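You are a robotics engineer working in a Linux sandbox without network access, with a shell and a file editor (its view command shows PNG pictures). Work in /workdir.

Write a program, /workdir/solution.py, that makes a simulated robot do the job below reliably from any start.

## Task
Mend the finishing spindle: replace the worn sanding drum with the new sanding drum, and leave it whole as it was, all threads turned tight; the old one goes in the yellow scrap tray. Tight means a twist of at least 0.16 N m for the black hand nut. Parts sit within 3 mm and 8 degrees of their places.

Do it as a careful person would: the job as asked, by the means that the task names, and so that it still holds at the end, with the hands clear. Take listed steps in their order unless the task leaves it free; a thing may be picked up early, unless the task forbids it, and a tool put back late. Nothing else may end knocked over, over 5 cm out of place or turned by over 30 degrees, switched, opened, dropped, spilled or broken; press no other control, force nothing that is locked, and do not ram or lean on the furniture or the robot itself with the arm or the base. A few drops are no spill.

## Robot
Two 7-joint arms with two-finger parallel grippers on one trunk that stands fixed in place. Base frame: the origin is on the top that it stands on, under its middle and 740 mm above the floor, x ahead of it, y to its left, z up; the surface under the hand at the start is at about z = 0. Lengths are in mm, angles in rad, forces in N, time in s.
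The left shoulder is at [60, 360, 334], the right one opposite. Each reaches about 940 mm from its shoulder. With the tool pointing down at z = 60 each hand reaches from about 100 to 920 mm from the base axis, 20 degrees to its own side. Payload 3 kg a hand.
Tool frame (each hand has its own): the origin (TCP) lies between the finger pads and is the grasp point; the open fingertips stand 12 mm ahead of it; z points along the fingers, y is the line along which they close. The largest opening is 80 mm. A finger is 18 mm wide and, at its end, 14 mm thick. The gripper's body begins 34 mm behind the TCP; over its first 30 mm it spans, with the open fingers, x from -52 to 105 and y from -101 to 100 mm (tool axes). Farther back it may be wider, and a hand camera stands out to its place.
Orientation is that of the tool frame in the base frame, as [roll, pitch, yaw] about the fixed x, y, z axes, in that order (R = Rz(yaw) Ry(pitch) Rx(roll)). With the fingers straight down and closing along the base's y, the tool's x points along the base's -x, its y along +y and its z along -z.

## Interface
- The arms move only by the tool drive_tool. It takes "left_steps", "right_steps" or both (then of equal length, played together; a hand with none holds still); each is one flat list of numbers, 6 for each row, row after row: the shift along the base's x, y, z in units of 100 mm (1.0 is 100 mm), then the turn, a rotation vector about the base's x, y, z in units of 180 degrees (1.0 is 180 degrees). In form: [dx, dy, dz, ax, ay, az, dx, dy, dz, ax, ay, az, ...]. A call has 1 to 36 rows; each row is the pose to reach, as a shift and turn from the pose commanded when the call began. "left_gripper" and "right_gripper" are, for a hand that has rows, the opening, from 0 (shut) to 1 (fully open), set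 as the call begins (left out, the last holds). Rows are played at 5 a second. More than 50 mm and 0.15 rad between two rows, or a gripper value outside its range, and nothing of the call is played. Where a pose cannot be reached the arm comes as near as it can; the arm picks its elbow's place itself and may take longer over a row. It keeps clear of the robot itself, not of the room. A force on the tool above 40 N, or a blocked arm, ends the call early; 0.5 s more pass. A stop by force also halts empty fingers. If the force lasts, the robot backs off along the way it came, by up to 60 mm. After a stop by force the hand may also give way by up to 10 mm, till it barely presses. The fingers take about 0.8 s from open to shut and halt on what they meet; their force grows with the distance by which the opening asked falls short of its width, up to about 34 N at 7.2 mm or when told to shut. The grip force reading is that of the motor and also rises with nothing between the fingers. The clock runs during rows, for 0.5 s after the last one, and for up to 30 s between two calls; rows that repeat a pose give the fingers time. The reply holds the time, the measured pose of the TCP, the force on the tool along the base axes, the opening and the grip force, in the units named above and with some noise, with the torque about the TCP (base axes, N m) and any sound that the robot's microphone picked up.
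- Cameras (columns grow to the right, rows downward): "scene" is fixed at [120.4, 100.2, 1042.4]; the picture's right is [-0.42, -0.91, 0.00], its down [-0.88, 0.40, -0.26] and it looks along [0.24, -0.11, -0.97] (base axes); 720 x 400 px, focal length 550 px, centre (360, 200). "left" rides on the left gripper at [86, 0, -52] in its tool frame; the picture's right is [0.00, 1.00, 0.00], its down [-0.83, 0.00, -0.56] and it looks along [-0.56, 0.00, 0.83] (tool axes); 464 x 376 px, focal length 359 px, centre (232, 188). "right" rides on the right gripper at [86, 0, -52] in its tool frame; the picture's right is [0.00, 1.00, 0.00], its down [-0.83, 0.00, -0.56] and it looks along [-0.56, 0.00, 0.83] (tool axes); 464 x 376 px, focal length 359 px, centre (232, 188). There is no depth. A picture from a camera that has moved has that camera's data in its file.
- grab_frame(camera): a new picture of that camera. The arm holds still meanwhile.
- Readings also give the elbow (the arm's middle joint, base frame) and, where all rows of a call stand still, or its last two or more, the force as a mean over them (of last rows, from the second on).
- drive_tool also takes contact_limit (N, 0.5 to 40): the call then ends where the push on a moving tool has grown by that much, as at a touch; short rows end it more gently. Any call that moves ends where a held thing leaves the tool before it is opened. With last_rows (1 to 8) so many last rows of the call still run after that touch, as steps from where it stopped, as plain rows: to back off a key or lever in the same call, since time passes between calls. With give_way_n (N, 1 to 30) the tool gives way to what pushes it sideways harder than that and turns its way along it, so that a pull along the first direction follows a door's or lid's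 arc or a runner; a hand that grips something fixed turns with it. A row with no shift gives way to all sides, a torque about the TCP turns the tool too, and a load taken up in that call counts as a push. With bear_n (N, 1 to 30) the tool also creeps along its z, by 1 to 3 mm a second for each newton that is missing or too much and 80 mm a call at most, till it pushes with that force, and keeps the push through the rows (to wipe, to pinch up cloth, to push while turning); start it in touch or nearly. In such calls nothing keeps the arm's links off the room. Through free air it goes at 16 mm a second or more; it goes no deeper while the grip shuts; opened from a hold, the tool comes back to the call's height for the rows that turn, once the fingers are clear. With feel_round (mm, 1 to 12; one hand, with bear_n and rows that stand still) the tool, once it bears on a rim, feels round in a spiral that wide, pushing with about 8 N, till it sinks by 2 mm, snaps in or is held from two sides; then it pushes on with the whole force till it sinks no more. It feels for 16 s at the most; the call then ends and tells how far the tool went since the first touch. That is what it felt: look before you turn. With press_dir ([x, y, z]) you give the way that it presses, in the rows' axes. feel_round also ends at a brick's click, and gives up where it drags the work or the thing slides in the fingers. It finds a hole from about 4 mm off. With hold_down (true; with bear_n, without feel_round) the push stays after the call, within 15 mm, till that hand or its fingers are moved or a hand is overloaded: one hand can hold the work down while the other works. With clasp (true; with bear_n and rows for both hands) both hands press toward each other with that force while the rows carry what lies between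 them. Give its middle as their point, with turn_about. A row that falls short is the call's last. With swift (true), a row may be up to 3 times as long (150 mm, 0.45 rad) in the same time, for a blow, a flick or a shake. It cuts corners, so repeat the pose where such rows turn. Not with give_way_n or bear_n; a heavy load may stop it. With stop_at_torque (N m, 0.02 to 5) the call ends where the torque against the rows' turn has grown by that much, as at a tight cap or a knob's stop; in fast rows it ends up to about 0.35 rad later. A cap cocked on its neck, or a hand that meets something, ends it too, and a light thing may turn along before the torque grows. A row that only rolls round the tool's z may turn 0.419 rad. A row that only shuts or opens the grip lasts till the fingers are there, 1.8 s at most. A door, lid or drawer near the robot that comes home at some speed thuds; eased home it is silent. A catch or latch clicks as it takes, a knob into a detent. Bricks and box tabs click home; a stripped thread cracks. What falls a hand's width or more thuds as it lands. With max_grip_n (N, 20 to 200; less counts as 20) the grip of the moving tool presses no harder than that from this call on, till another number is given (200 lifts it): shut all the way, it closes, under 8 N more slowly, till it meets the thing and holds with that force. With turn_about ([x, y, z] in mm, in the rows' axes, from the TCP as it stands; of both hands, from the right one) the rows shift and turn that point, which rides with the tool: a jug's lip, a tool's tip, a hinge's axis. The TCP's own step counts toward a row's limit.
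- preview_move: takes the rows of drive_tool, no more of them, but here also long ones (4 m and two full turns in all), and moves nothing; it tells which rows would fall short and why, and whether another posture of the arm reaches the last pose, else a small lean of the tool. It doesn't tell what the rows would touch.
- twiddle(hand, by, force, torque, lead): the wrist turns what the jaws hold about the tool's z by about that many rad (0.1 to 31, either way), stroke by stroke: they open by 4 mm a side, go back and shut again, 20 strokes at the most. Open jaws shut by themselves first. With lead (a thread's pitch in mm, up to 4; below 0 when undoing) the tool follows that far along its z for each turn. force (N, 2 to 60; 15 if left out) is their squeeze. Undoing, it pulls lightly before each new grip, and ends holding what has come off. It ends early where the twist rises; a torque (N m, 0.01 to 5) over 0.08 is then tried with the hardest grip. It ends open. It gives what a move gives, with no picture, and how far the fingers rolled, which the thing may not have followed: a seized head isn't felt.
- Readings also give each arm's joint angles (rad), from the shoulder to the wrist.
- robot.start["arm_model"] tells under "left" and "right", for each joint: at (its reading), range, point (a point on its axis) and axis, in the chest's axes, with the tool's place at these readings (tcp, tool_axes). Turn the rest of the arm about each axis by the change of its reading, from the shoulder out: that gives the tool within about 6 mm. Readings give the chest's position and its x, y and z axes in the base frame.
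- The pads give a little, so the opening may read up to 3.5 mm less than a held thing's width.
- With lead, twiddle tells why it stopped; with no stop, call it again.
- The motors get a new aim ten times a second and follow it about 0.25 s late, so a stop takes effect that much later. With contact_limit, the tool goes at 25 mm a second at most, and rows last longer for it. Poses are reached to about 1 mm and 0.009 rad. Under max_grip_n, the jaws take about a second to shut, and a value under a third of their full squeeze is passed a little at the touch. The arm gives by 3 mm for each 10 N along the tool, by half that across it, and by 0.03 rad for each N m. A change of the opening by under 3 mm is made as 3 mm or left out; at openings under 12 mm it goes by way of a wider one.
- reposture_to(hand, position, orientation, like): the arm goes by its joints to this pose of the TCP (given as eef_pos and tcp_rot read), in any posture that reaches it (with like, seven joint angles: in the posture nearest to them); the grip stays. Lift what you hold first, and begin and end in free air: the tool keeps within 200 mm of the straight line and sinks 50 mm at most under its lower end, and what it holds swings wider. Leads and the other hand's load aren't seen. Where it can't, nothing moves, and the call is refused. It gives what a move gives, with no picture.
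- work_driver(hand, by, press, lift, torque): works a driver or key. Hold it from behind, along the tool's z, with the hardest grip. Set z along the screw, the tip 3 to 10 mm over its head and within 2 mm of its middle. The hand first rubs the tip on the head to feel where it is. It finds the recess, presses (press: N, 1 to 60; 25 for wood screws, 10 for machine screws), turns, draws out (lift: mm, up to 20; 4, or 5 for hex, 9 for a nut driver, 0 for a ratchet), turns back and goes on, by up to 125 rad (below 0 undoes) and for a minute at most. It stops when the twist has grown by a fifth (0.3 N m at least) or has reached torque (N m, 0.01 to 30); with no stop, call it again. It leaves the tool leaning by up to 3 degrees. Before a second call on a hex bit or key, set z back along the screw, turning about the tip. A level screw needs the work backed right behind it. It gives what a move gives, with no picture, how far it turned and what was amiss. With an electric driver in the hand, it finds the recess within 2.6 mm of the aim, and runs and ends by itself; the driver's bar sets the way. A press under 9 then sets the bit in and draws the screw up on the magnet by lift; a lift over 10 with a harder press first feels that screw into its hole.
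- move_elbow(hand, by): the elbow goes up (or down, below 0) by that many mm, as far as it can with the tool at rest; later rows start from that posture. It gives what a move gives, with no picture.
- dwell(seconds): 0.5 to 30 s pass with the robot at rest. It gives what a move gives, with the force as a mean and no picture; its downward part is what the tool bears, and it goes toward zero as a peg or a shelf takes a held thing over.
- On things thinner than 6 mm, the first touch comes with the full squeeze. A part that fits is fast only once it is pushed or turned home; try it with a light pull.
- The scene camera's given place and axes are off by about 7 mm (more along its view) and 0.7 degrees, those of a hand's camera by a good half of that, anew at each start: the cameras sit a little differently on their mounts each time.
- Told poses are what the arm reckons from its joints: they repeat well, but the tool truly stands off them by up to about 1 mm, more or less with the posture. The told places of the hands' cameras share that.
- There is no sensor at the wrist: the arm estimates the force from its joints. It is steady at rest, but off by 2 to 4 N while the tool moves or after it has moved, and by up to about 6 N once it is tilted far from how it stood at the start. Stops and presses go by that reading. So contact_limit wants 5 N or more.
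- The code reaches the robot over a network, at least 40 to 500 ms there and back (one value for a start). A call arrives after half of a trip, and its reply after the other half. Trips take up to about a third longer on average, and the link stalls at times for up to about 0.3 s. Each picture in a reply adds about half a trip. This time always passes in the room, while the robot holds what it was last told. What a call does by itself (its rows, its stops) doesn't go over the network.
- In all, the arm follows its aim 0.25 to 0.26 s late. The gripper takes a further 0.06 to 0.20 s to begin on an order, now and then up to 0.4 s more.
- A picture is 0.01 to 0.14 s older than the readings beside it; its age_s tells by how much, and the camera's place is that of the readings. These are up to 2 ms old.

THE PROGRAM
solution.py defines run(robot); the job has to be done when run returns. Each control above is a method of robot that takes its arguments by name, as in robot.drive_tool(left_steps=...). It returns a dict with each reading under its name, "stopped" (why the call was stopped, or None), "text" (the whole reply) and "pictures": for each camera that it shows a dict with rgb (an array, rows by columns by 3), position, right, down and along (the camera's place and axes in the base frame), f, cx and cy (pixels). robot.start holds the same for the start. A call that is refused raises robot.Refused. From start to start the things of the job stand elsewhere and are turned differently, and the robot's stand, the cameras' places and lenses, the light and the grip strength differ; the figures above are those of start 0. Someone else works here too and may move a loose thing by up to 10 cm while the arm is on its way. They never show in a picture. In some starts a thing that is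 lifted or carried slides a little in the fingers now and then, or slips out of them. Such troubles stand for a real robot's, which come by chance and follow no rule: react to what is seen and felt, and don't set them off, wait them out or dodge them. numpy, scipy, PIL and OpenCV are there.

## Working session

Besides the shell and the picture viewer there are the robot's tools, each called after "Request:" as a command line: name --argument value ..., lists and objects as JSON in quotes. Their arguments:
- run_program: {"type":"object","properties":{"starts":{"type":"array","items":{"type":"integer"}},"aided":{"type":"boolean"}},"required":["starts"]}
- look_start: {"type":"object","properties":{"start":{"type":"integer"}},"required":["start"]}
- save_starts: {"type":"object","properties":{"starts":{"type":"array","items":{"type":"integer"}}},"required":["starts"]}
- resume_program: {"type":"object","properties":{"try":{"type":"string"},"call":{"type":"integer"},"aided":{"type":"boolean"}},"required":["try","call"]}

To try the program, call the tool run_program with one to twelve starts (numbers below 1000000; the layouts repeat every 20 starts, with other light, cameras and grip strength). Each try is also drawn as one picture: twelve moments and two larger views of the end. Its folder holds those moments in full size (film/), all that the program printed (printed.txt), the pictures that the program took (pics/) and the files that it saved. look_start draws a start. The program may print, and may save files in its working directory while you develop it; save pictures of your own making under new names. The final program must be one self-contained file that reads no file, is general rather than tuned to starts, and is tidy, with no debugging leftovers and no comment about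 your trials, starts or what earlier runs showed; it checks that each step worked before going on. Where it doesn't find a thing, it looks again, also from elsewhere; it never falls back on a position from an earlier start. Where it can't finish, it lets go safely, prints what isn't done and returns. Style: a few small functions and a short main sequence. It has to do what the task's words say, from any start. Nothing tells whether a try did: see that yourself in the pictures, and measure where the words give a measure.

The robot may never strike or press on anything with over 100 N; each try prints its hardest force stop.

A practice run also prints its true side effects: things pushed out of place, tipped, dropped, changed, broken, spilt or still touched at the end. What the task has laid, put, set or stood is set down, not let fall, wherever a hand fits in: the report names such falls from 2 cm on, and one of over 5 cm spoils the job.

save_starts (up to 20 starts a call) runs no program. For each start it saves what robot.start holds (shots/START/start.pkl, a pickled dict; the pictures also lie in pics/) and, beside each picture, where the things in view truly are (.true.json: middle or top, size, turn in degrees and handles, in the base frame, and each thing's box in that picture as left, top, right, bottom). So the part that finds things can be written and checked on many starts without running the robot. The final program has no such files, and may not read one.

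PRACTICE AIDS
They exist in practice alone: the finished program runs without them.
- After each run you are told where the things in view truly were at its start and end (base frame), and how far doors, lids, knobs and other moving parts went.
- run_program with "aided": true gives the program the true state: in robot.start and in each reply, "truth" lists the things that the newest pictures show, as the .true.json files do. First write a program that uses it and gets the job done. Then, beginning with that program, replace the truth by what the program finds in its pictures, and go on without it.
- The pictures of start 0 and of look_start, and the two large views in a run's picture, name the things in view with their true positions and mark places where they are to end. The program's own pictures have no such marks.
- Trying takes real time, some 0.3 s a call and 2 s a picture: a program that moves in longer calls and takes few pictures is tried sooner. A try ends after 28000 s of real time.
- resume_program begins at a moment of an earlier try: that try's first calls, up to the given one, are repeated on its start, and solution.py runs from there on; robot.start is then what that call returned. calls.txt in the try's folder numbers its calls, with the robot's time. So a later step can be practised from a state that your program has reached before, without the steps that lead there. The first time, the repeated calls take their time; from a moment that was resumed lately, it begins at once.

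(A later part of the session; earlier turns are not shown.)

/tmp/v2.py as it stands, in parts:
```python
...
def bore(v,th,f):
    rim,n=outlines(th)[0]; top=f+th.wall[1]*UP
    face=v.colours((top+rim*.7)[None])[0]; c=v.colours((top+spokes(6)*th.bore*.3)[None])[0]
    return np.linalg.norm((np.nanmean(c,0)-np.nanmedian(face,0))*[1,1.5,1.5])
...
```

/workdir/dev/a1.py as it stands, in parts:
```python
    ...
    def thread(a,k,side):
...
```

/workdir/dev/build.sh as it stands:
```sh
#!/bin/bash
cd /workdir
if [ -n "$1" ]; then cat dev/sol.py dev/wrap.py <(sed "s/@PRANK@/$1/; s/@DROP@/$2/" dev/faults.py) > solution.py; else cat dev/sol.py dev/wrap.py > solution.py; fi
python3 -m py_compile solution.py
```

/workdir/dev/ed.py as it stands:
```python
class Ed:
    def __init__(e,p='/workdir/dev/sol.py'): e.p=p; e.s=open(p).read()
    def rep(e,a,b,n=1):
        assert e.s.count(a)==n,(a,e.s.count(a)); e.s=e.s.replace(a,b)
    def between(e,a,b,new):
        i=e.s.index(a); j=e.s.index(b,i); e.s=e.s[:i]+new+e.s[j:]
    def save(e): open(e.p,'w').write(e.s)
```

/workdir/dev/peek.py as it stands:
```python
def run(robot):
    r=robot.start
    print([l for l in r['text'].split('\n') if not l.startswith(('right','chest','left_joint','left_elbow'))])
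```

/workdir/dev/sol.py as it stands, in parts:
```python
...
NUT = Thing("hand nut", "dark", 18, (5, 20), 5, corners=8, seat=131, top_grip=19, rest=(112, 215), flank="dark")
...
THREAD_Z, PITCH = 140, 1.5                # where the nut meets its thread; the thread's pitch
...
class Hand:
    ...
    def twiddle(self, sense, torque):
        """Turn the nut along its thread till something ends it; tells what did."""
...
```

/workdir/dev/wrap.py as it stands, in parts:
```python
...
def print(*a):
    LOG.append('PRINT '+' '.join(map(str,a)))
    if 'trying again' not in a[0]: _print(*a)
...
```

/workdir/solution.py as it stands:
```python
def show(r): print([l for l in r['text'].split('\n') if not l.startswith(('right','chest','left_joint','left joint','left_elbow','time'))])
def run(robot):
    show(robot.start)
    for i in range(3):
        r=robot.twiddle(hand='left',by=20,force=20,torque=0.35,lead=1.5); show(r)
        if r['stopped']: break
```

Request:
resume_program --try "058_start1015" --call 375

```text
start 1015: the program ran to its end; ended at 1070 s after 3 calls; force stops 0; side effects: none; picture: runs/061_start1015/film.png
truly, at the start (base frame, mm): new sanding drum middle [183.0, -25.0, 29.0], turned 53.0 degrees; polishing brush wheel middle [320.0, 160.0, 104.0], turned -90.0 degrees; steel flange middle [320.0, 160.0, 126.0], turned -90.0 degrees; black hand nut middle [320.0, 160.0, 141.0], turned -90.0 degrees; scrap tray top [375.0, -15.0, 16.0], turned -90.0 degrees; blue work t-shirt middle [432.0, 643.0, 44.0], its own corners (two of the hem, then the upper outer ends) [[338.0, 635.0, 4.0], [442.0, 662.0, 2.0], [351.0, 514.0, 12.0], [363.0, 702.0, 1.0]], the middle of its top edge [542.0, 611.0, 4.0], 12% lying open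; spindle leaflet middle [584.0, 169.0, 133.0], turned -92.0 degrees
truly, at the end (base frame, mm): polishing brush wheel middle [320.0, 160.0, 104.0], turned -90.0 degrees; worn sanding drum middle [377.0, -16.0, 33.0], turned -89.0 degrees; scrap tray top [375.0, -15.0, 16.0], turned -90.0 degrees; spindle stand middle [320.0, 160.0, 77.0], turned -90.0 degrees; spindle board middle [320.0, 160.0, 6.0], turned -90.0 degrees; yellow scrap tray middle [375.0, -15.0, 25.0], turned -90.0 degrees; spindle leaflet middle [584.0, 169.0, 133.0], turned -92.0 degrees; orange buffing cloth middle [436.0, -269.0, 15.0], its own corners [[385.0, -249.0, 1.0], [322.0, -302.0, 12.0], [536.0, -237.0, 1.0], [494.0, -168.0, 1.0]], 30% lying open
['left_eef_pos: [320.6, 160.0, 158.8]', 'left_tcp_rot: [3.14, -0.002, -3.142]', 'left_wrist_force: [-2.5, 0.1, 0.6]', 'left_torque: [-0.05, 0.05, 0.29]', 'left_grip_width: 37.3', 'left_grip_force: 26.8', "stopped in row 7 (left hand): the force on the tool changed by as much as was asked; the commanded pose now lies on the row's line, as far along as the tool got"]
['left_eef_pos: [319.9, 160.3, 153.1]', 'left_tcp_rot: [3.142, -0.004, -1.164]', 'left_wrist_force: [-1.2, 0.6, -0.3]', 'left_mean force: [-1.18, 0.74, -0.27]', 'left_torque: [-0.13, 0.09, 0.32]', 'left_grip_width: 57.5', 'left_grip_force: 0.0', 'fingers rolled: 20.001', 'strokes: 7']
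['left_eef_pos: [319.5, 159.9, 148.9]', 'left_tcp_rot: [-3.136, -0.005, -1.52]', 'left_wrist_force: [-0.7, -0.4, 0.7]', 'left_mean force: [-0.46, -0.21, 0.73]', 'left_torque: [0.13, -0.29, 0.17]', 'left_grip_width: 57.5', 'left_grip_force: 0.0', 'fingers rolled: 16.057', 'strokes: 6']
['left_eef_pos: [320.0, 160.2, 148.3]', 'left_tcp_rot: [3.138, 0.004, 0.787]', 'left_wrist_force: [-1.4, 0.7, 0.0]', 'left_mean force: [-1.26, 0.72, 0.18]', 'left_torque: [-0.15, 0.1, 0.05]', 'left_grip_width: 57.5', 'left_grip_force: 0.0', 'fingers rolled: 1.518', 'strokes: 3', 'stopped: the twist at the wrist rose to the torque asked for']
```

```bash
cd /workdir && cp dev/peek.py solution.py
```

```text
(no output)
```

Request:
resume_program --try "058_start1015" --call 377

```text
start 1015: the program ran to its end; ended at 1030 s after 0 calls; force stops 0; side effects: spindle nut is still touched; picture: runs/062_start1015/film.png
truly, at the start (base frame, mm): new sanding drum middle [183.0, -25.0, 29.0], turned 53.0 degrees; polishing brush wheel middle [320.0, 160.0, 104.0], turned -90.0 degrees; steel flange middle [320.0, 160.0, 126.0], turned -90.0 degrees; black hand nut middle [320.0, 160.0, 141.0], turned -90.0 degrees; scrap tray top [375.0, -15.0, 16.0], turned -90.0 degrees; blue work t-shirt middle [432.0, 643.0, 44.0], its own corners (two of the hem, then the upper outer ends) [[338.0, 635.0, 4.0], [442.0, 662.0, 2.0], [351.0, 514.0, 12.0], [363.0, 702.0, 1.0]], the middle of its top edge [542.0, 611.0, 4.0], 12% lying open; spindle leaflet middle [584.0, 169.0, 133.0], turned -92.0 degrees
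truly, at the end (base frame, mm): polishing brush wheel middle [320.0, 160.0, 104.0], turned -90.0 degrees; steel flange middle [320.0, 160.0, 126.0], turned -90.0 degrees; black hand nut middle [320.0, 160.0, 143.0], turned 174.0 degrees; worn sanding drum middle [378.0, -16.0, 33.0], turned -89.0 degrees; scrap tray top [375.0, -15.0, 16.0], turned -90.0 degrees; spindle stand middle [320.0, 160.0, 77.0], turned -90.0 degrees; spindle board middle [320.0, 160.0, 6.0], turned -90.0 degrees; yellow scrap tray middle [375.0, -15.0, 25.0], turned -90.0 degrees; spindle leaflet middle [584.0, 169.0, 133.0], turned -92.0 degrees; orange buffing cloth middle [436.0, -269.0, 15.0], its own corners [[385.0, -249.0, 1.0], [322.0, -302.0, 12.0], [536.0, -237.0, 1.0], [494.0, -168.0, 1.0]], 30% lying open
['time: 1030.3', 'left_eef_pos: [320.5, 160.7, 150.8]', 'left_tcp_rot: [3.14, -0.004, -2.075]', 'left_wrist_force: [-1.0, 1.1, -0.2]', 'left_torque: [-0.18, -0.01, 0.12]', 'left_grip_width: 34.8', 'left_grip_force: 21.1', 'fingers rolled: 6.754', 'strokes: 7', 'stopped: the arm has no room for the strokes']
```

```bash
cd /workdir && cat > solution.py <<'EOF'
def show(r): print([l for l in r['text'].split('\n') if not l.startswith(('right','chest','left_joint','left joint','left_elbow','time','stops','left_mean'))])
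def tr(robot):
    r=robot.grab_frame(camera='left'); r2=robot.grab_frame(camera='scene')
    print({t['name']:(t['centre'],t.get('tilt'),t.get('turn',t.get('yaw'))) for t in r['truth']+r2['truth'] if t['name'] in('black hand nut','spindle stand')})
def run(robot):
    show(robot.start); tr(robot)
    for i in range(3):
        r=robot.twiddle(hand='left',by=-20,force=20,torque=0.9,lead=-1.5); show(r); tr(robot)
        if r['stopped']: break
EOF
```

```text
(no output)
```

Request:
resume_program --try "058_start1011" --call 401 --aided true

```text
start 1011: the program ran to its end; ended at 919 s after 5 calls; force stops 1, the hardest at 40 N; side effects: spindle nut is still touched; picture: runs/063_start1011/film.png
truly, at the start (base frame, mm): new sanding drum middle [285.0, -75.0, 29.0], turned -90.0 degrees; brass spacer middle [370.0, 60.0, 79.0], turned -90.0 degrees; polishing brush wheel middle [370.0, 60.0, 104.0], turned -90.0 degrees; steel flange middle [370.0, 60.0, 126.0], turned -90.0 degrees; black hand nut middle [370.0, 60.0, 141.0], turned -90.0 degrees; worn sanding drum middle [370.0, 60.0, 55.0], turned -90.0 degrees; yellow scrap tray middle [425.0, -115.0, 25.0], turned -90.0 degrees; orange buffing cloth middle [486.0, -369.0, 15.0], its own corners [[435.0, -349.0, 1.0], [372.0, -402.0, 12.0], [586.0, -337.0, 1.0], [544.0, -268.0, 1.0]], 30% lying open; spindle leaflet middle [635.0, 24.0, 133.0], turned -90.0 degrees; blue work t-shirt middle [482.0, 543.0, 44.0], its own corners (two of the hem, then the upper outer ends) [[388.0, 535.0, 4.0], [492.0, 562.0, 2.0], [401.0, 414.0, 12.0], [413.0, 602.0, 1.0]], the middle of its top edge [592.0, 511.0, 4.0], 12% lying open; spindle stand middle [370.0, 60.0, 77.0], turned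 -90.0 degrees; spindle board middle [370.0, 60.0, 6.0], turned -90.0 degrees
truly, at the end (base frame, mm): new sanding drum middle [376.0, 64.0, 55.0], turned -80.0 degrees; brass spacer middle [376.0, 64.0, 79.0], turned -65.0 degrees; polishing brush wheel middle [376.0, 64.0, 104.0], turned -79.0 degrees; steel flange middle [376.0, 64.0, 126.0], turned -78.0 degrees; black hand nut middle [376.0, 65.0, 156.0], turned -134.0 degrees; worn sanding drum middle [424.0, -118.0, 33.0], turned -58.0 degrees; spindle stand middle [376.0, 64.0, 77.0], turned -79.0 degrees; spindle board middle [370.0, 60.0, 6.0], turned -90.0 degrees; yellow scrap tray middle [425.0, -115.0, 25.0], turned -90.0 degrees; spindle leaflet middle [635.0, 24.0, 133.0], turned -90.0 degrees; orange buffing cloth middle [486.0, -369.0, 15.0], its own corners [[435.0, -349.0, 1.0], [372.0, -402.0, 12.0], [586.0, -337.0, 1.0], [544.0, -268.0, 1.0]], 30% lying open
['left_eef_pos: [371.7, 59.7, 158.2]', 'left_tcp_rot: [3.141, -0.003, 3.14]', 'left_wrist_force: [-0.3, 4.4, 1.6]', 'left_torque: [0.12, -0.24, -0.06]', 'left_grip_width: 36.4', 'left_grip_force: 26.5']
{'black hand nut': ([370.0, 60.0, 150.0], 0, -148.0), 'spindle stand': ([370.0, 60.0, 77.0], 0, -90.0)}
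['left_eef_pos: [369.6, 56.5, 166.2]', 'left_tcp_rot: [-3.14, -0.009, -2.269]', 'left_wrist_force: [-1.5, 0.1, 1.0]', 'left_torque: [-0.08, -0.16, -0.21]', 'left_grip_width: 36.1', 'left_grip_force: 17.6', 'fingers rolled: -4.014', 'strokes: 2', 'stopped: it has come off its thread and is still held']
{'black hand nut': ([376.0, 65.0, 156.0], 0, -134.0), 'spindle stand': ([376.0, 64.0, 77.0], 0, -79.0)}
```

```bash
cd /workdir && cat > solution.py <<'EOF'
def show(r): print([l for l in r['text'].split('\n') if not l.startswith(('right','chest','left_joint','left joint','left_elbow','stops','left_mean'))])
def tr(robot):
    r=robot.grab_frame(camera='left'); r2=robot.grab_frame(camera='scene')
    print({t['name']:(t['centre'],t.get('tilt'),t.get('turn',t.get('yaw'))) for t in r['truth']+r2['truth'] if t['name'] in('black hand nut','spindle stand')})
def run(robot):
    show(robot.start); tr(robot)
    show(robot.drive_tool(left_steps=[0]*12,bear_n=8,feel_round=3,press_dir=[0,0,-1])); tr(robot)
    r=robot.twiddle(hand='left',by=6,force=20,torque=0.35,lead=1.5); show(r); tr(robot)
EOF
```

```text
(no output)
```

Request:
resume_program --try "058_start1011" --call 386 --aided true

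```text
start 1011: the program ran to its end; ended at 901 s after 8 calls; force stops 0; side effects: none; picture: runs/064_start1011/film.png
truly, at the start (base frame, mm): new sanding drum middle [285.0, -75.0, 29.0], turned -90.0 degrees; brass spacer middle [370.0, 60.0, 79.0], turned -90.0 degrees; polishing brush wheel middle [370.0, 60.0, 104.0], turned -90.0 degrees; steel flange middle [370.0, 60.0, 126.0], turned -90.0 degrees; black hand nut middle [370.0, 60.0, 141.0], turned -90.0 degrees; worn sanding drum middle [370.0, 60.0, 55.0], turned -90.0 degrees; yellow scrap tray middle [425.0, -115.0, 25.0], turned -90.0 degrees; orange buffing cloth middle [486.0, -369.0, 15.0], its own corners [[435.0, -349.0, 1.0], [372.0, -402.0, 12.0], [586.0, -337.0, 1.0], [544.0, -268.0, 1.0]], 30% lying open; spindle leaflet middle [635.0, 24.0, 133.0], turned -90.0 degrees; blue work t-shirt middle [482.0, 543.0, 44.0], its own corners (two of the hem, then the upper outer ends) [[388.0, 535.0, 4.0], [492.0, 562.0, 2.0], [401.0, 414.0, 12.0], [413.0, 602.0, 1.0]], the middle of its top edge [592.0, 511.0, 4.0], 12% lying open; spindle stand middle [370.0, 60.0, 77.0], turned -90.0 degrees; spindle board middle [370.0, 60.0, 6.0], turned -90.0 degrees
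truly, at the end (base frame, mm): new sanding drum middle [370.0, 60.0, 55.0], turned -91.0 degrees; brass spacer middle [371.0, 60.0, 79.0], turned -76.0 degrees; polishing brush wheel middle [371.0, 60.0, 104.0], turned -90.0 degrees; steel flange middle [370.0, 60.0, 126.0], turned -89.0 degrees; black hand nut middle [371.0, 60.0, 148.0], turned -73.0 degrees; spindle stand middle [371.0, 60.0, 77.0], turned -90.0 degrees; spindle board middle [370.0, 60.0, 6.0], turned -90.0 degrees; yellow scrap tray middle [425.0, -115.0, 25.0], turned -90.0 degrees; spindle leaflet middle [635.0, 24.0, 133.0], turned -90.0 degrees; orange buffing cloth middle [486.0, -369.0, 15.0], its own corners [[435.0, -349.0, 1.0], [372.0, -402.0, 12.0], [586.0, -337.0, 1.0], [544.0, -268.0, 1.0]], 30% lying open
['time: 873.4', 'left_eef_pos: [372.2, 57.2, 161.4]', 'left_tcp_rot: [3.139, -0.003, 3.136]', 'left_wrist_force: [-1.4, 2.8, 2.5]', 'left_torque: [-0.35, 0.0, -0.09]', 'left_grip_width: 37.3', 'left_grip_force: 26.7', "stopped in row 3 (left hand): the force on the tool changed by as much as was asked; the commanded pose now lies on the row's line, as far along as the tool got"]
{'black hand nut': ([371.0, 57.0, 152.0], 0, -93.0), 'spindle stand': ([370.0, 60.0, 77.0], 0, -90.0)}
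['time: 879.9', 'left_eef_pos: [370.5, 59.8, 159.3]', 'left_tcp_rot: [3.14, -0.002, 3.134]', 'left_wrist_force: [-0.3, 2.1, 2.3]', 'left_torque: [-0.31, -0.06, -0.16]', 'left_grip_width: 37.2', 'left_grip_force: 26.6', 'the left tool went since the first touch: [-1.8, 2.8, -1.9]', 'stopped in row 2 (left hand): it sank and bears again, or is held from two sides; the commanded pose is now the measured one']
{'black hand nut': ([371.0, 60.0, 150.0], 0, -89.0), 'spindle stand': ([371.0, 60.0, 77.0], 0, -90.0)}
['time: 900.2', 'left_eef_pos: [370.2, 59.7, 157.6]', 'left_tcp_rot: [-3.14, -0.004, 0.274]', 'left_wrist_force: [-3.3, -0.6, 2.3]', 'left_torque: [0.06, -0.24, 0.05]', 'left_grip_width: 57.5', 'left_grip_force: 0.1', 'fingers rolled: 6.004', 'strokes: 3']
{'black hand nut': ([371.0, 60.0, 148.0], 0, -73.0), 'spindle stand': ([371.0, 60.0, 77.0], 0, -90.0)}
```

Request:
resume_program --try "058_start1015" --call 375 --aided true

```text
start 1015: the program ran to its end; ended at 935 s after 8 calls; force stops 0; side effects: none; picture: runs/065_start1015/film.png
truly, at the start (base frame, mm): new sanding drum middle [183.0, -25.0, 29.0], turned 53.0 degrees; polishing brush wheel middle [320.0, 160.0, 104.0], turned -90.0 degrees; steel flange middle [320.0, 160.0, 126.0], turned -90.0 degrees; black hand nut middle [320.0, 160.0, 141.0], turned -90.0 degrees; scrap tray top [375.0, -15.0, 16.0], turned -90.0 degrees; blue work t-shirt middle [432.0, 643.0, 44.0], its own corners (two of the hem, then the upper outer ends) [[338.0, 635.0, 4.0], [442.0, 662.0, 2.0], [351.0, 514.0, 12.0], [363.0, 702.0, 1.0]], the middle of its top edge [542.0, 611.0, 4.0], 12% lying open; spindle leaflet middle [584.0, 169.0, 133.0], turned -92.0 degrees
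truly, at the end (base frame, mm): new sanding drum middle [321.0, 160.0, 55.0], turned 33.0 degrees; polishing brush wheel middle [321.0, 160.0, 104.0], turned -90.0 degrees; steel flange middle [320.0, 160.0, 126.0], turned -90.0 degrees; black hand nut middle [320.0, 160.0, 148.0], turned -75.0 degrees; worn sanding drum middle [378.0, -16.0, 33.0], turned -89.0 degrees; scrap tray top [375.0, -15.0, 16.0], turned -90.0 degrees; spindle stand middle [320.0, 160.0, 77.0], turned -90.0 degrees; spindle board middle [320.0, 160.0, 6.0], turned -90.0 degrees; yellow scrap tray middle [375.0, -15.0, 25.0], turned -90.0 degrees; spindle leaflet middle [584.0, 169.0, 133.0], turned -92.0 degrees; orange buffing cloth middle [436.0, -269.0, 15.0], its own corners [[385.0, -249.0, 1.0], [322.0, -302.0, 12.0], [536.0, -237.0, 1.0], [494.0, -168.0, 1.0]], 30% lying open
['time: 907.9', 'left_eef_pos: [320.6, 160.0, 158.8]', 'left_tcp_rot: [3.14, -0.002, -3.142]', 'left_wrist_force: [-2.5, 0.1, 0.6]', 'left_torque: [-0.05, 0.05, 0.29]', 'left_grip_width: 37.3', 'left_grip_force: 26.8', "stopped in row 7 (left hand): the force on the tool changed by as much as was asked; the commanded pose now lies on the row's line, as far along as the tool got"]
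{'black hand nut': ([320.0, 160.0, 150.0], 0, -91.0), 'spindle stand': ([320.0, 160.0, 77.0], 0, -90.0)}
['time: 912.8', 'left_eef_pos: [320.6, 160.0, 158.8]', 'left_tcp_rot: [3.14, 0.003, -3.14]', 'left_wrist_force: [-0.3, 0.7, 0.8]', 'left_torque: [-0.08, 0.06, 0.27]', 'left_grip_width: 37.3', 'left_grip_force: 27.1', 'the left tool went since the first touch: [-0.1, 0.0, 0.0]', 'stopped in row 2 (left hand): it sank and bears again, or is held from two sides; the commanded pose is now the measured one']
{'black hand nut': ([320.0, 160.0, 150.0], 0, -91.0), 'spindle stand': ([320.0, 160.0, 77.0], 0, -90.0)}
['time: 934.4', 'left_eef_pos: [320.3, 160.1, 157.7]', 'left_tcp_rot: [3.138, -0.005, 0.282]', 'left_wrist_force: [0.2, -1.2, -0.7]', 'left_torque: [-0.02, 0.13, 0.12]', 'left_grip_width: 57.5', 'left_grip_force: 0.2', 'fingers rolled: 6.004', 'strokes: 3']
{'black hand nut': ([320.0, 160.0, 148.0], 0, -75.0), 'spindle stand': ([320.0, 160.0, 77.0], 0, -90.0)}
```

```bash
cd /workdir && grep -h twidd runs/0{44_start215,47_start315,56_start475,47_start312}/log.txt | sed -E 's/ F=\[[^]]*\]//' | cut -c1-210; cat > solution.py <<'EOF'
def show(r): print([l for l in r['text'].split('\n') if not l.startswith(('right','chest','stops','left_mean','left_wrist','left_torque','left_grip_f'))])
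def run(robot):
    show(robot.start)
    for i in range(3):
        r=robot.twiddle(hand='left',by=20,force=20,torque=0.35,lead=1.5); show(r)
        if 'twist' in (r['stopped'] or ''): break
EOF
```

```text
43 t=115.9 left twidd p=[320.1, 159.3, 154.1] w=57.2 gf=0.1 q=[ 0.  -0.4  0.7  2.9  0.5  0.6  2.1] el=[  1 307 651]  ['fingers rolled: -14.312', 'strokes: 6']
44 t=179.2 left twidd p=[320.3, 159.2, 156.6] w=57.2 gf=0.0 q=[ 0.1 -0.4  0.7  2.9  0.5  0.6  2.1] el=[ -1 311 651]  ['fingers rolled: -12.566', 'strokes: 5']
45 t=240.5 left twidd p=[319.8, 159.5, 164.2] w=37.3 gf=21.3 q=[-0.  -0.4  0.8  2.9  0.6  0.6  2. ] el=[-20 300 645]  ['fingers rolled: -12.566', 'strokes: 5', 'stopped: it has come off its thread and is still 
623 t=1382.5 left twidd p=[319.9, 159.8, 153.6] w=56.5 gf=0.0 q=[ 1.2 -0.4 -0.7  2.9 -0.4  0.5 -3.3] el=[ 89 422 653]  ['fingers rolled: 20.001', 'strokes: 7']
624 t=1448.8 left twidd p=[320.3, 160.0, 149.7] w=56.0 gf=0.0 q=[ 1.3 -0.4 -0.8  2.9 -0.5  0.5 -3.6] el=[102 433 649]  ['fingers rolled: 16.057', 'strokes: 6']
625 t=1475.6 left twidd p=[319.7, 159.5, 148.8] w=53.1 gf=0.1 q=[ 0.9 -0.3 -0.3  2.9 -0.2  0.5 -1.4] el=[ 68 383 660]  ['fingers rolled: 1.641', 'strokes: 3', 'stopped: the twist at the wrist rose to the torque
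40 t=114.0 left twidd p=[319.7, 160.3, 153.8] w=57.4 gf=0.1 q=[ 0.  -0.4  0.8  2.9  0.5  0.5  2.1] el=[ -3 304 650]  ['fingers rolled: -14.312', 'strokes: 6']
41 t=178.2 left twidd p=[320.2, 159.5, 156.1] w=57.4 gf=0.0 q=[ 0.1 -0.4  0.7  2.9  0.5  0.6  2.1] el=[  1 309 651]  ['fingers rolled: -12.566', 'strokes: 5']
42 t=239.6 left twidd p=[319.9, 159.4, 164.1] w=37.4 gf=20.4 q=[-0.  -0.4  0.8  2.9  0.5  0.6  2. ] el=[-19 299 645]  ['fingers rolled: -12.566', 'strokes: 5', 'stopped: it has come off its thread and is still 
416 t=976.6 left twidd p=[320.1, 159.8, 152.4] w=57.4 gf=0.0 q=[ 1.2 -0.3 -0.7  2.9 -0.4  0.5 -3.4] el=[ 92 422 653]  ['fingers rolled: 20.001', 'strokes: 7']
417 t=1043.4 left twidd p=[320.0, 159.6, 149.3] w=57.4 gf=0.0 q=[ 1.3 -0.4 -0.8  2.9 -0.5  0.5 -3.7] el=[101 429 651]  ['fingers rolled: 16.057', 'strokes: 6']
418 t=1078.9 left twidd p=[319.8, 160.0, 148.9] w=57.8 gf=0.0 q=[ 0.7 -0.3 -0.   3.  -0.1  0.5 -0.5] el=[ 55 368 661]  ['fingers rolled: 1.518', 'strokes: 4', 'stopped: the twist at the wrist rose to the torque
40 t=112.8 left twidd p=[320.4, 159.4, 153.3] w=57.2 gf=0.1 q=[ 0.  -0.4  0.8  2.9  0.5  0.5  2. ] el=[ -6 302 649]  ['fingers rolled: -14.312', 'strokes: 6']
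41 t=177.4 left twidd p=[320.4, 159.4, 157.0] w=57.2 gf=0.1 q=[ 0.  -0.4  0.7  2.9  0.5  0.6  2.1] el=[ -3 308 650]  ['fingers rolled: -12.566', 'strokes: 5']
42 t=238.6 left twidd p=[320.7, 159.5, 163.8] w=37.4 gf=20.0 q=[-0.  -0.4  0.8  2.9  0.6  0.6  2. ] el=[-20 300 645]  ['fingers rolled: -12.566', 'strokes: 5', 'stopped: it has come off its thread and is still 
1021 t=2079.8 left twidd p=[320.5, 159.7, 153.8] w=57.6 gf=0.1 q=[ 1.2 -0.4 -0.7  2.9 -0.4  0.5 -3.4] el=[ 94 427 652]  ['fingers rolled: 20.001', 'strokes: 7']
1022 t=2146.8 left twidd p=[320.5, 159.6, 148.7] w=57.2 gf=0.0 q=[ 1.3 -0.4 -0.8  2.9 -0.5  0.5 -3.6] el=[103 429 650]  ['fingers rolled: 16.057', 'strokes: 6']
1023 t=2175.2 left twidd p=[321.0, 159.4, 147.9] w=56.9 gf=0.1 q=[ 1.1 -0.3 -0.5  2.9 -0.3  0.5 -2.8] el=[ 85 402 657]  ['fingers rolled: 2.583', 'strokes: 3', 'stopped: the twist at the wrist rose to the torqu
39 t=118.3 left twidd p=[270.0, 10.5, 152.5] w=57.3 gf=0.1 q=[ 0.5 -0.1  0.5  2.7  0.1  0.5  1.7] el=[ 79 302 655]  ['fingers rolled: -13.265', 'strokes: 5']
40 t=183.5 left twidd p=[269.7, 10.3, 155.8] w=57.3 gf=0.2 q=[ 0.5 -0.1  0.6  2.7  0.1  0.5  1.7] el=[ 74 302 655]  ['fingers rolled: -12.566', 'strokes: 5']
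41 t=247.3 left twidd p=[270.2, 10.6, 163.0] w=37.4 gf=20.9 q=[ 0.4 -0.1  0.6  2.7  0.1  0.5  1.7] el=[ 66 305 656]  ['fingers rolled: -12.566', 'strokes: 5', 'stopped: it has come off its thread and is still h
392 t=997.6 left twidd p=[270.2, 10.2, 153.1] w=57.3 gf=0.1 q=[ 0.8 -0.1  0.2  2.7  0.1  0.5 -3.3] el=[ 87 305 655]  ['fingers rolled: 20.001', 'strokes: 7']
393 t=1063.8 left twidd p=[270.2, 10.5, 148.5] w=57.3 gf=0.0 q=[ 0.7 -0.1  0.3  2.7  0.   0.5 -3.3] el=[ 88 302 654]  ['fingers rolled: 15.708', 'strokes: 6']
394 t=1098.9 left twidd p=[270.1, 10.6, 147.5] w=57.6 gf=0.1 q=[ 0.6 -0.1  0.5  2.7  0.1  0.5 -0.3] el=[ 87 299 654]  ['fingers rolled: 1.937', 'strokes: 4', 'stopped: the twist at the wrist rose to the torque 
```

Request:
resume_program --try "058_start1015" --call 377

```text
start 1015: the program ran to its end; ended at 1092 s after 1 calls; force stops 0; side effects: none; picture: runs/066_start1015/film.png
truly, at the start (base frame, mm): new sanding drum middle [183.0, -25.0, 29.0], turned 53.0 degrees; polishing brush wheel middle [320.0, 160.0, 104.0], turned -90.0 degrees; steel flange middle [320.0, 160.0, 126.0], turned -90.0 degrees; black hand nut middle [320.0, 160.0, 141.0], turned -90.0 degrees; scrap tray top [375.0, -15.0, 16.0], turned -90.0 degrees; blue work t-shirt middle [432.0, 643.0, 44.0], its own corners (two of the hem, then the upper outer ends) [[338.0, 635.0, 4.0], [442.0, 662.0, 2.0], [351.0, 514.0, 12.0], [363.0, 702.0, 1.0]], the middle of its top edge [542.0, 611.0, 4.0], 12% lying open; spindle leaflet middle [584.0, 169.0, 133.0], turned -92.0 degrees
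truly, at the end (base frame, mm): polishing brush wheel middle [320.0, 160.0, 104.0], turned -91.0 degrees; steel flange middle [320.0, 161.0, 126.0], turned -91.0 degrees; black hand nut middle [320.0, 160.0, 141.0], turned -93.0 degrees; worn sanding drum middle [378.0, -16.0, 33.0], turned -89.0 degrees; scrap tray top [375.0, -15.0, 16.0], turned -90.0 degrees; spindle stand middle [320.0, 160.0, 77.0], turned -91.0 degrees; spindle board middle [320.0, 160.0, 6.0], turned -90.0 degrees; yellow scrap tray middle [375.0, -15.0, 25.0], turned -90.0 degrees; spindle leaflet middle [584.0, 169.0, 133.0], turned -92.0 degrees; orange buffing cloth middle [436.0, -269.0, 15.0], its own corners [[385.0, -249.0, 1.0], [322.0, -302.0, 12.0], [536.0, -237.0, 1.0], [494.0, -168.0, 1.0]], 30% lying open
['time: 1030.3', 'left_eef_pos: [320.5, 160.7, 150.8]', 'left_tcp_rot: [3.14, -0.004, -2.075]', 'left_grip_width: 34.8', 'left_joint angles: [1.897, -1.576, -1.487, 2.815, -1.491, 1.6, -3.644]', 'left_elbow: [239.0, 633.0, 339.2]', 'fingers rolled: 6.754', 'strokes: 7', 'stopped: the arm has no room for the strokes']
['time: 1091.7', 'left_eef_pos: [320.5, 160.6, 148.1]', 'left_tcp_rot: [-3.134, 0.017, 0.335]', 'left_grip_width: 54.0', 'left_joint angles: [1.283, -0.344, -0.754, 2.922, -0.449, 0.536, -1.852]', 'left_elbow: [100.1, 424.0, 651.9]', 'fingers rolled: 11.1', 'strokes: 6', 'stopped: the twist at the wrist rose to the torque asked for']
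```

```bash
cd /workdir && cat > /tmp/e.py <<'EOF'
import sys; sys.path.insert(0,'/workdir/dev')
from ed import Ed
e=Ed()
e.rep('''    """Lower the load over the shaft; if it catches on the way, feel round for the bore."""''',
      '''    """Lower the load over the shaft; feel round for the bore if it catches on the way, and for the nut's thread."""''')
e.rep('''    if gap > 12:
        hand.drive''','''    if gap > 12 or part is NUT:
        hand.drive''')
e.rep('''                                                   lead=PITCH * sense))
            if stopped or abs(self.place[2] - start) > 15:
                break
        return stopped or ""
''','''                                                   lead=PITCH * sense)) or ""
            if stopped and "no room" not in stopped or abs(self.place[2] - start) > 15:
                break
        return stopped
''')
e.save()
EOF
python3 /tmp/e.py; awk 'length>120' dev/sol.py; dev/build.sh; tail -3 solution.py
```

```text
    except Exception: _print(traceback.format_exc()[-900:])
    finally:
        open('log.txt','w').write('\n'.join(LOG)+'\n'); pickle.dump(SHOTS,open('shots.pkl','wb'))
```

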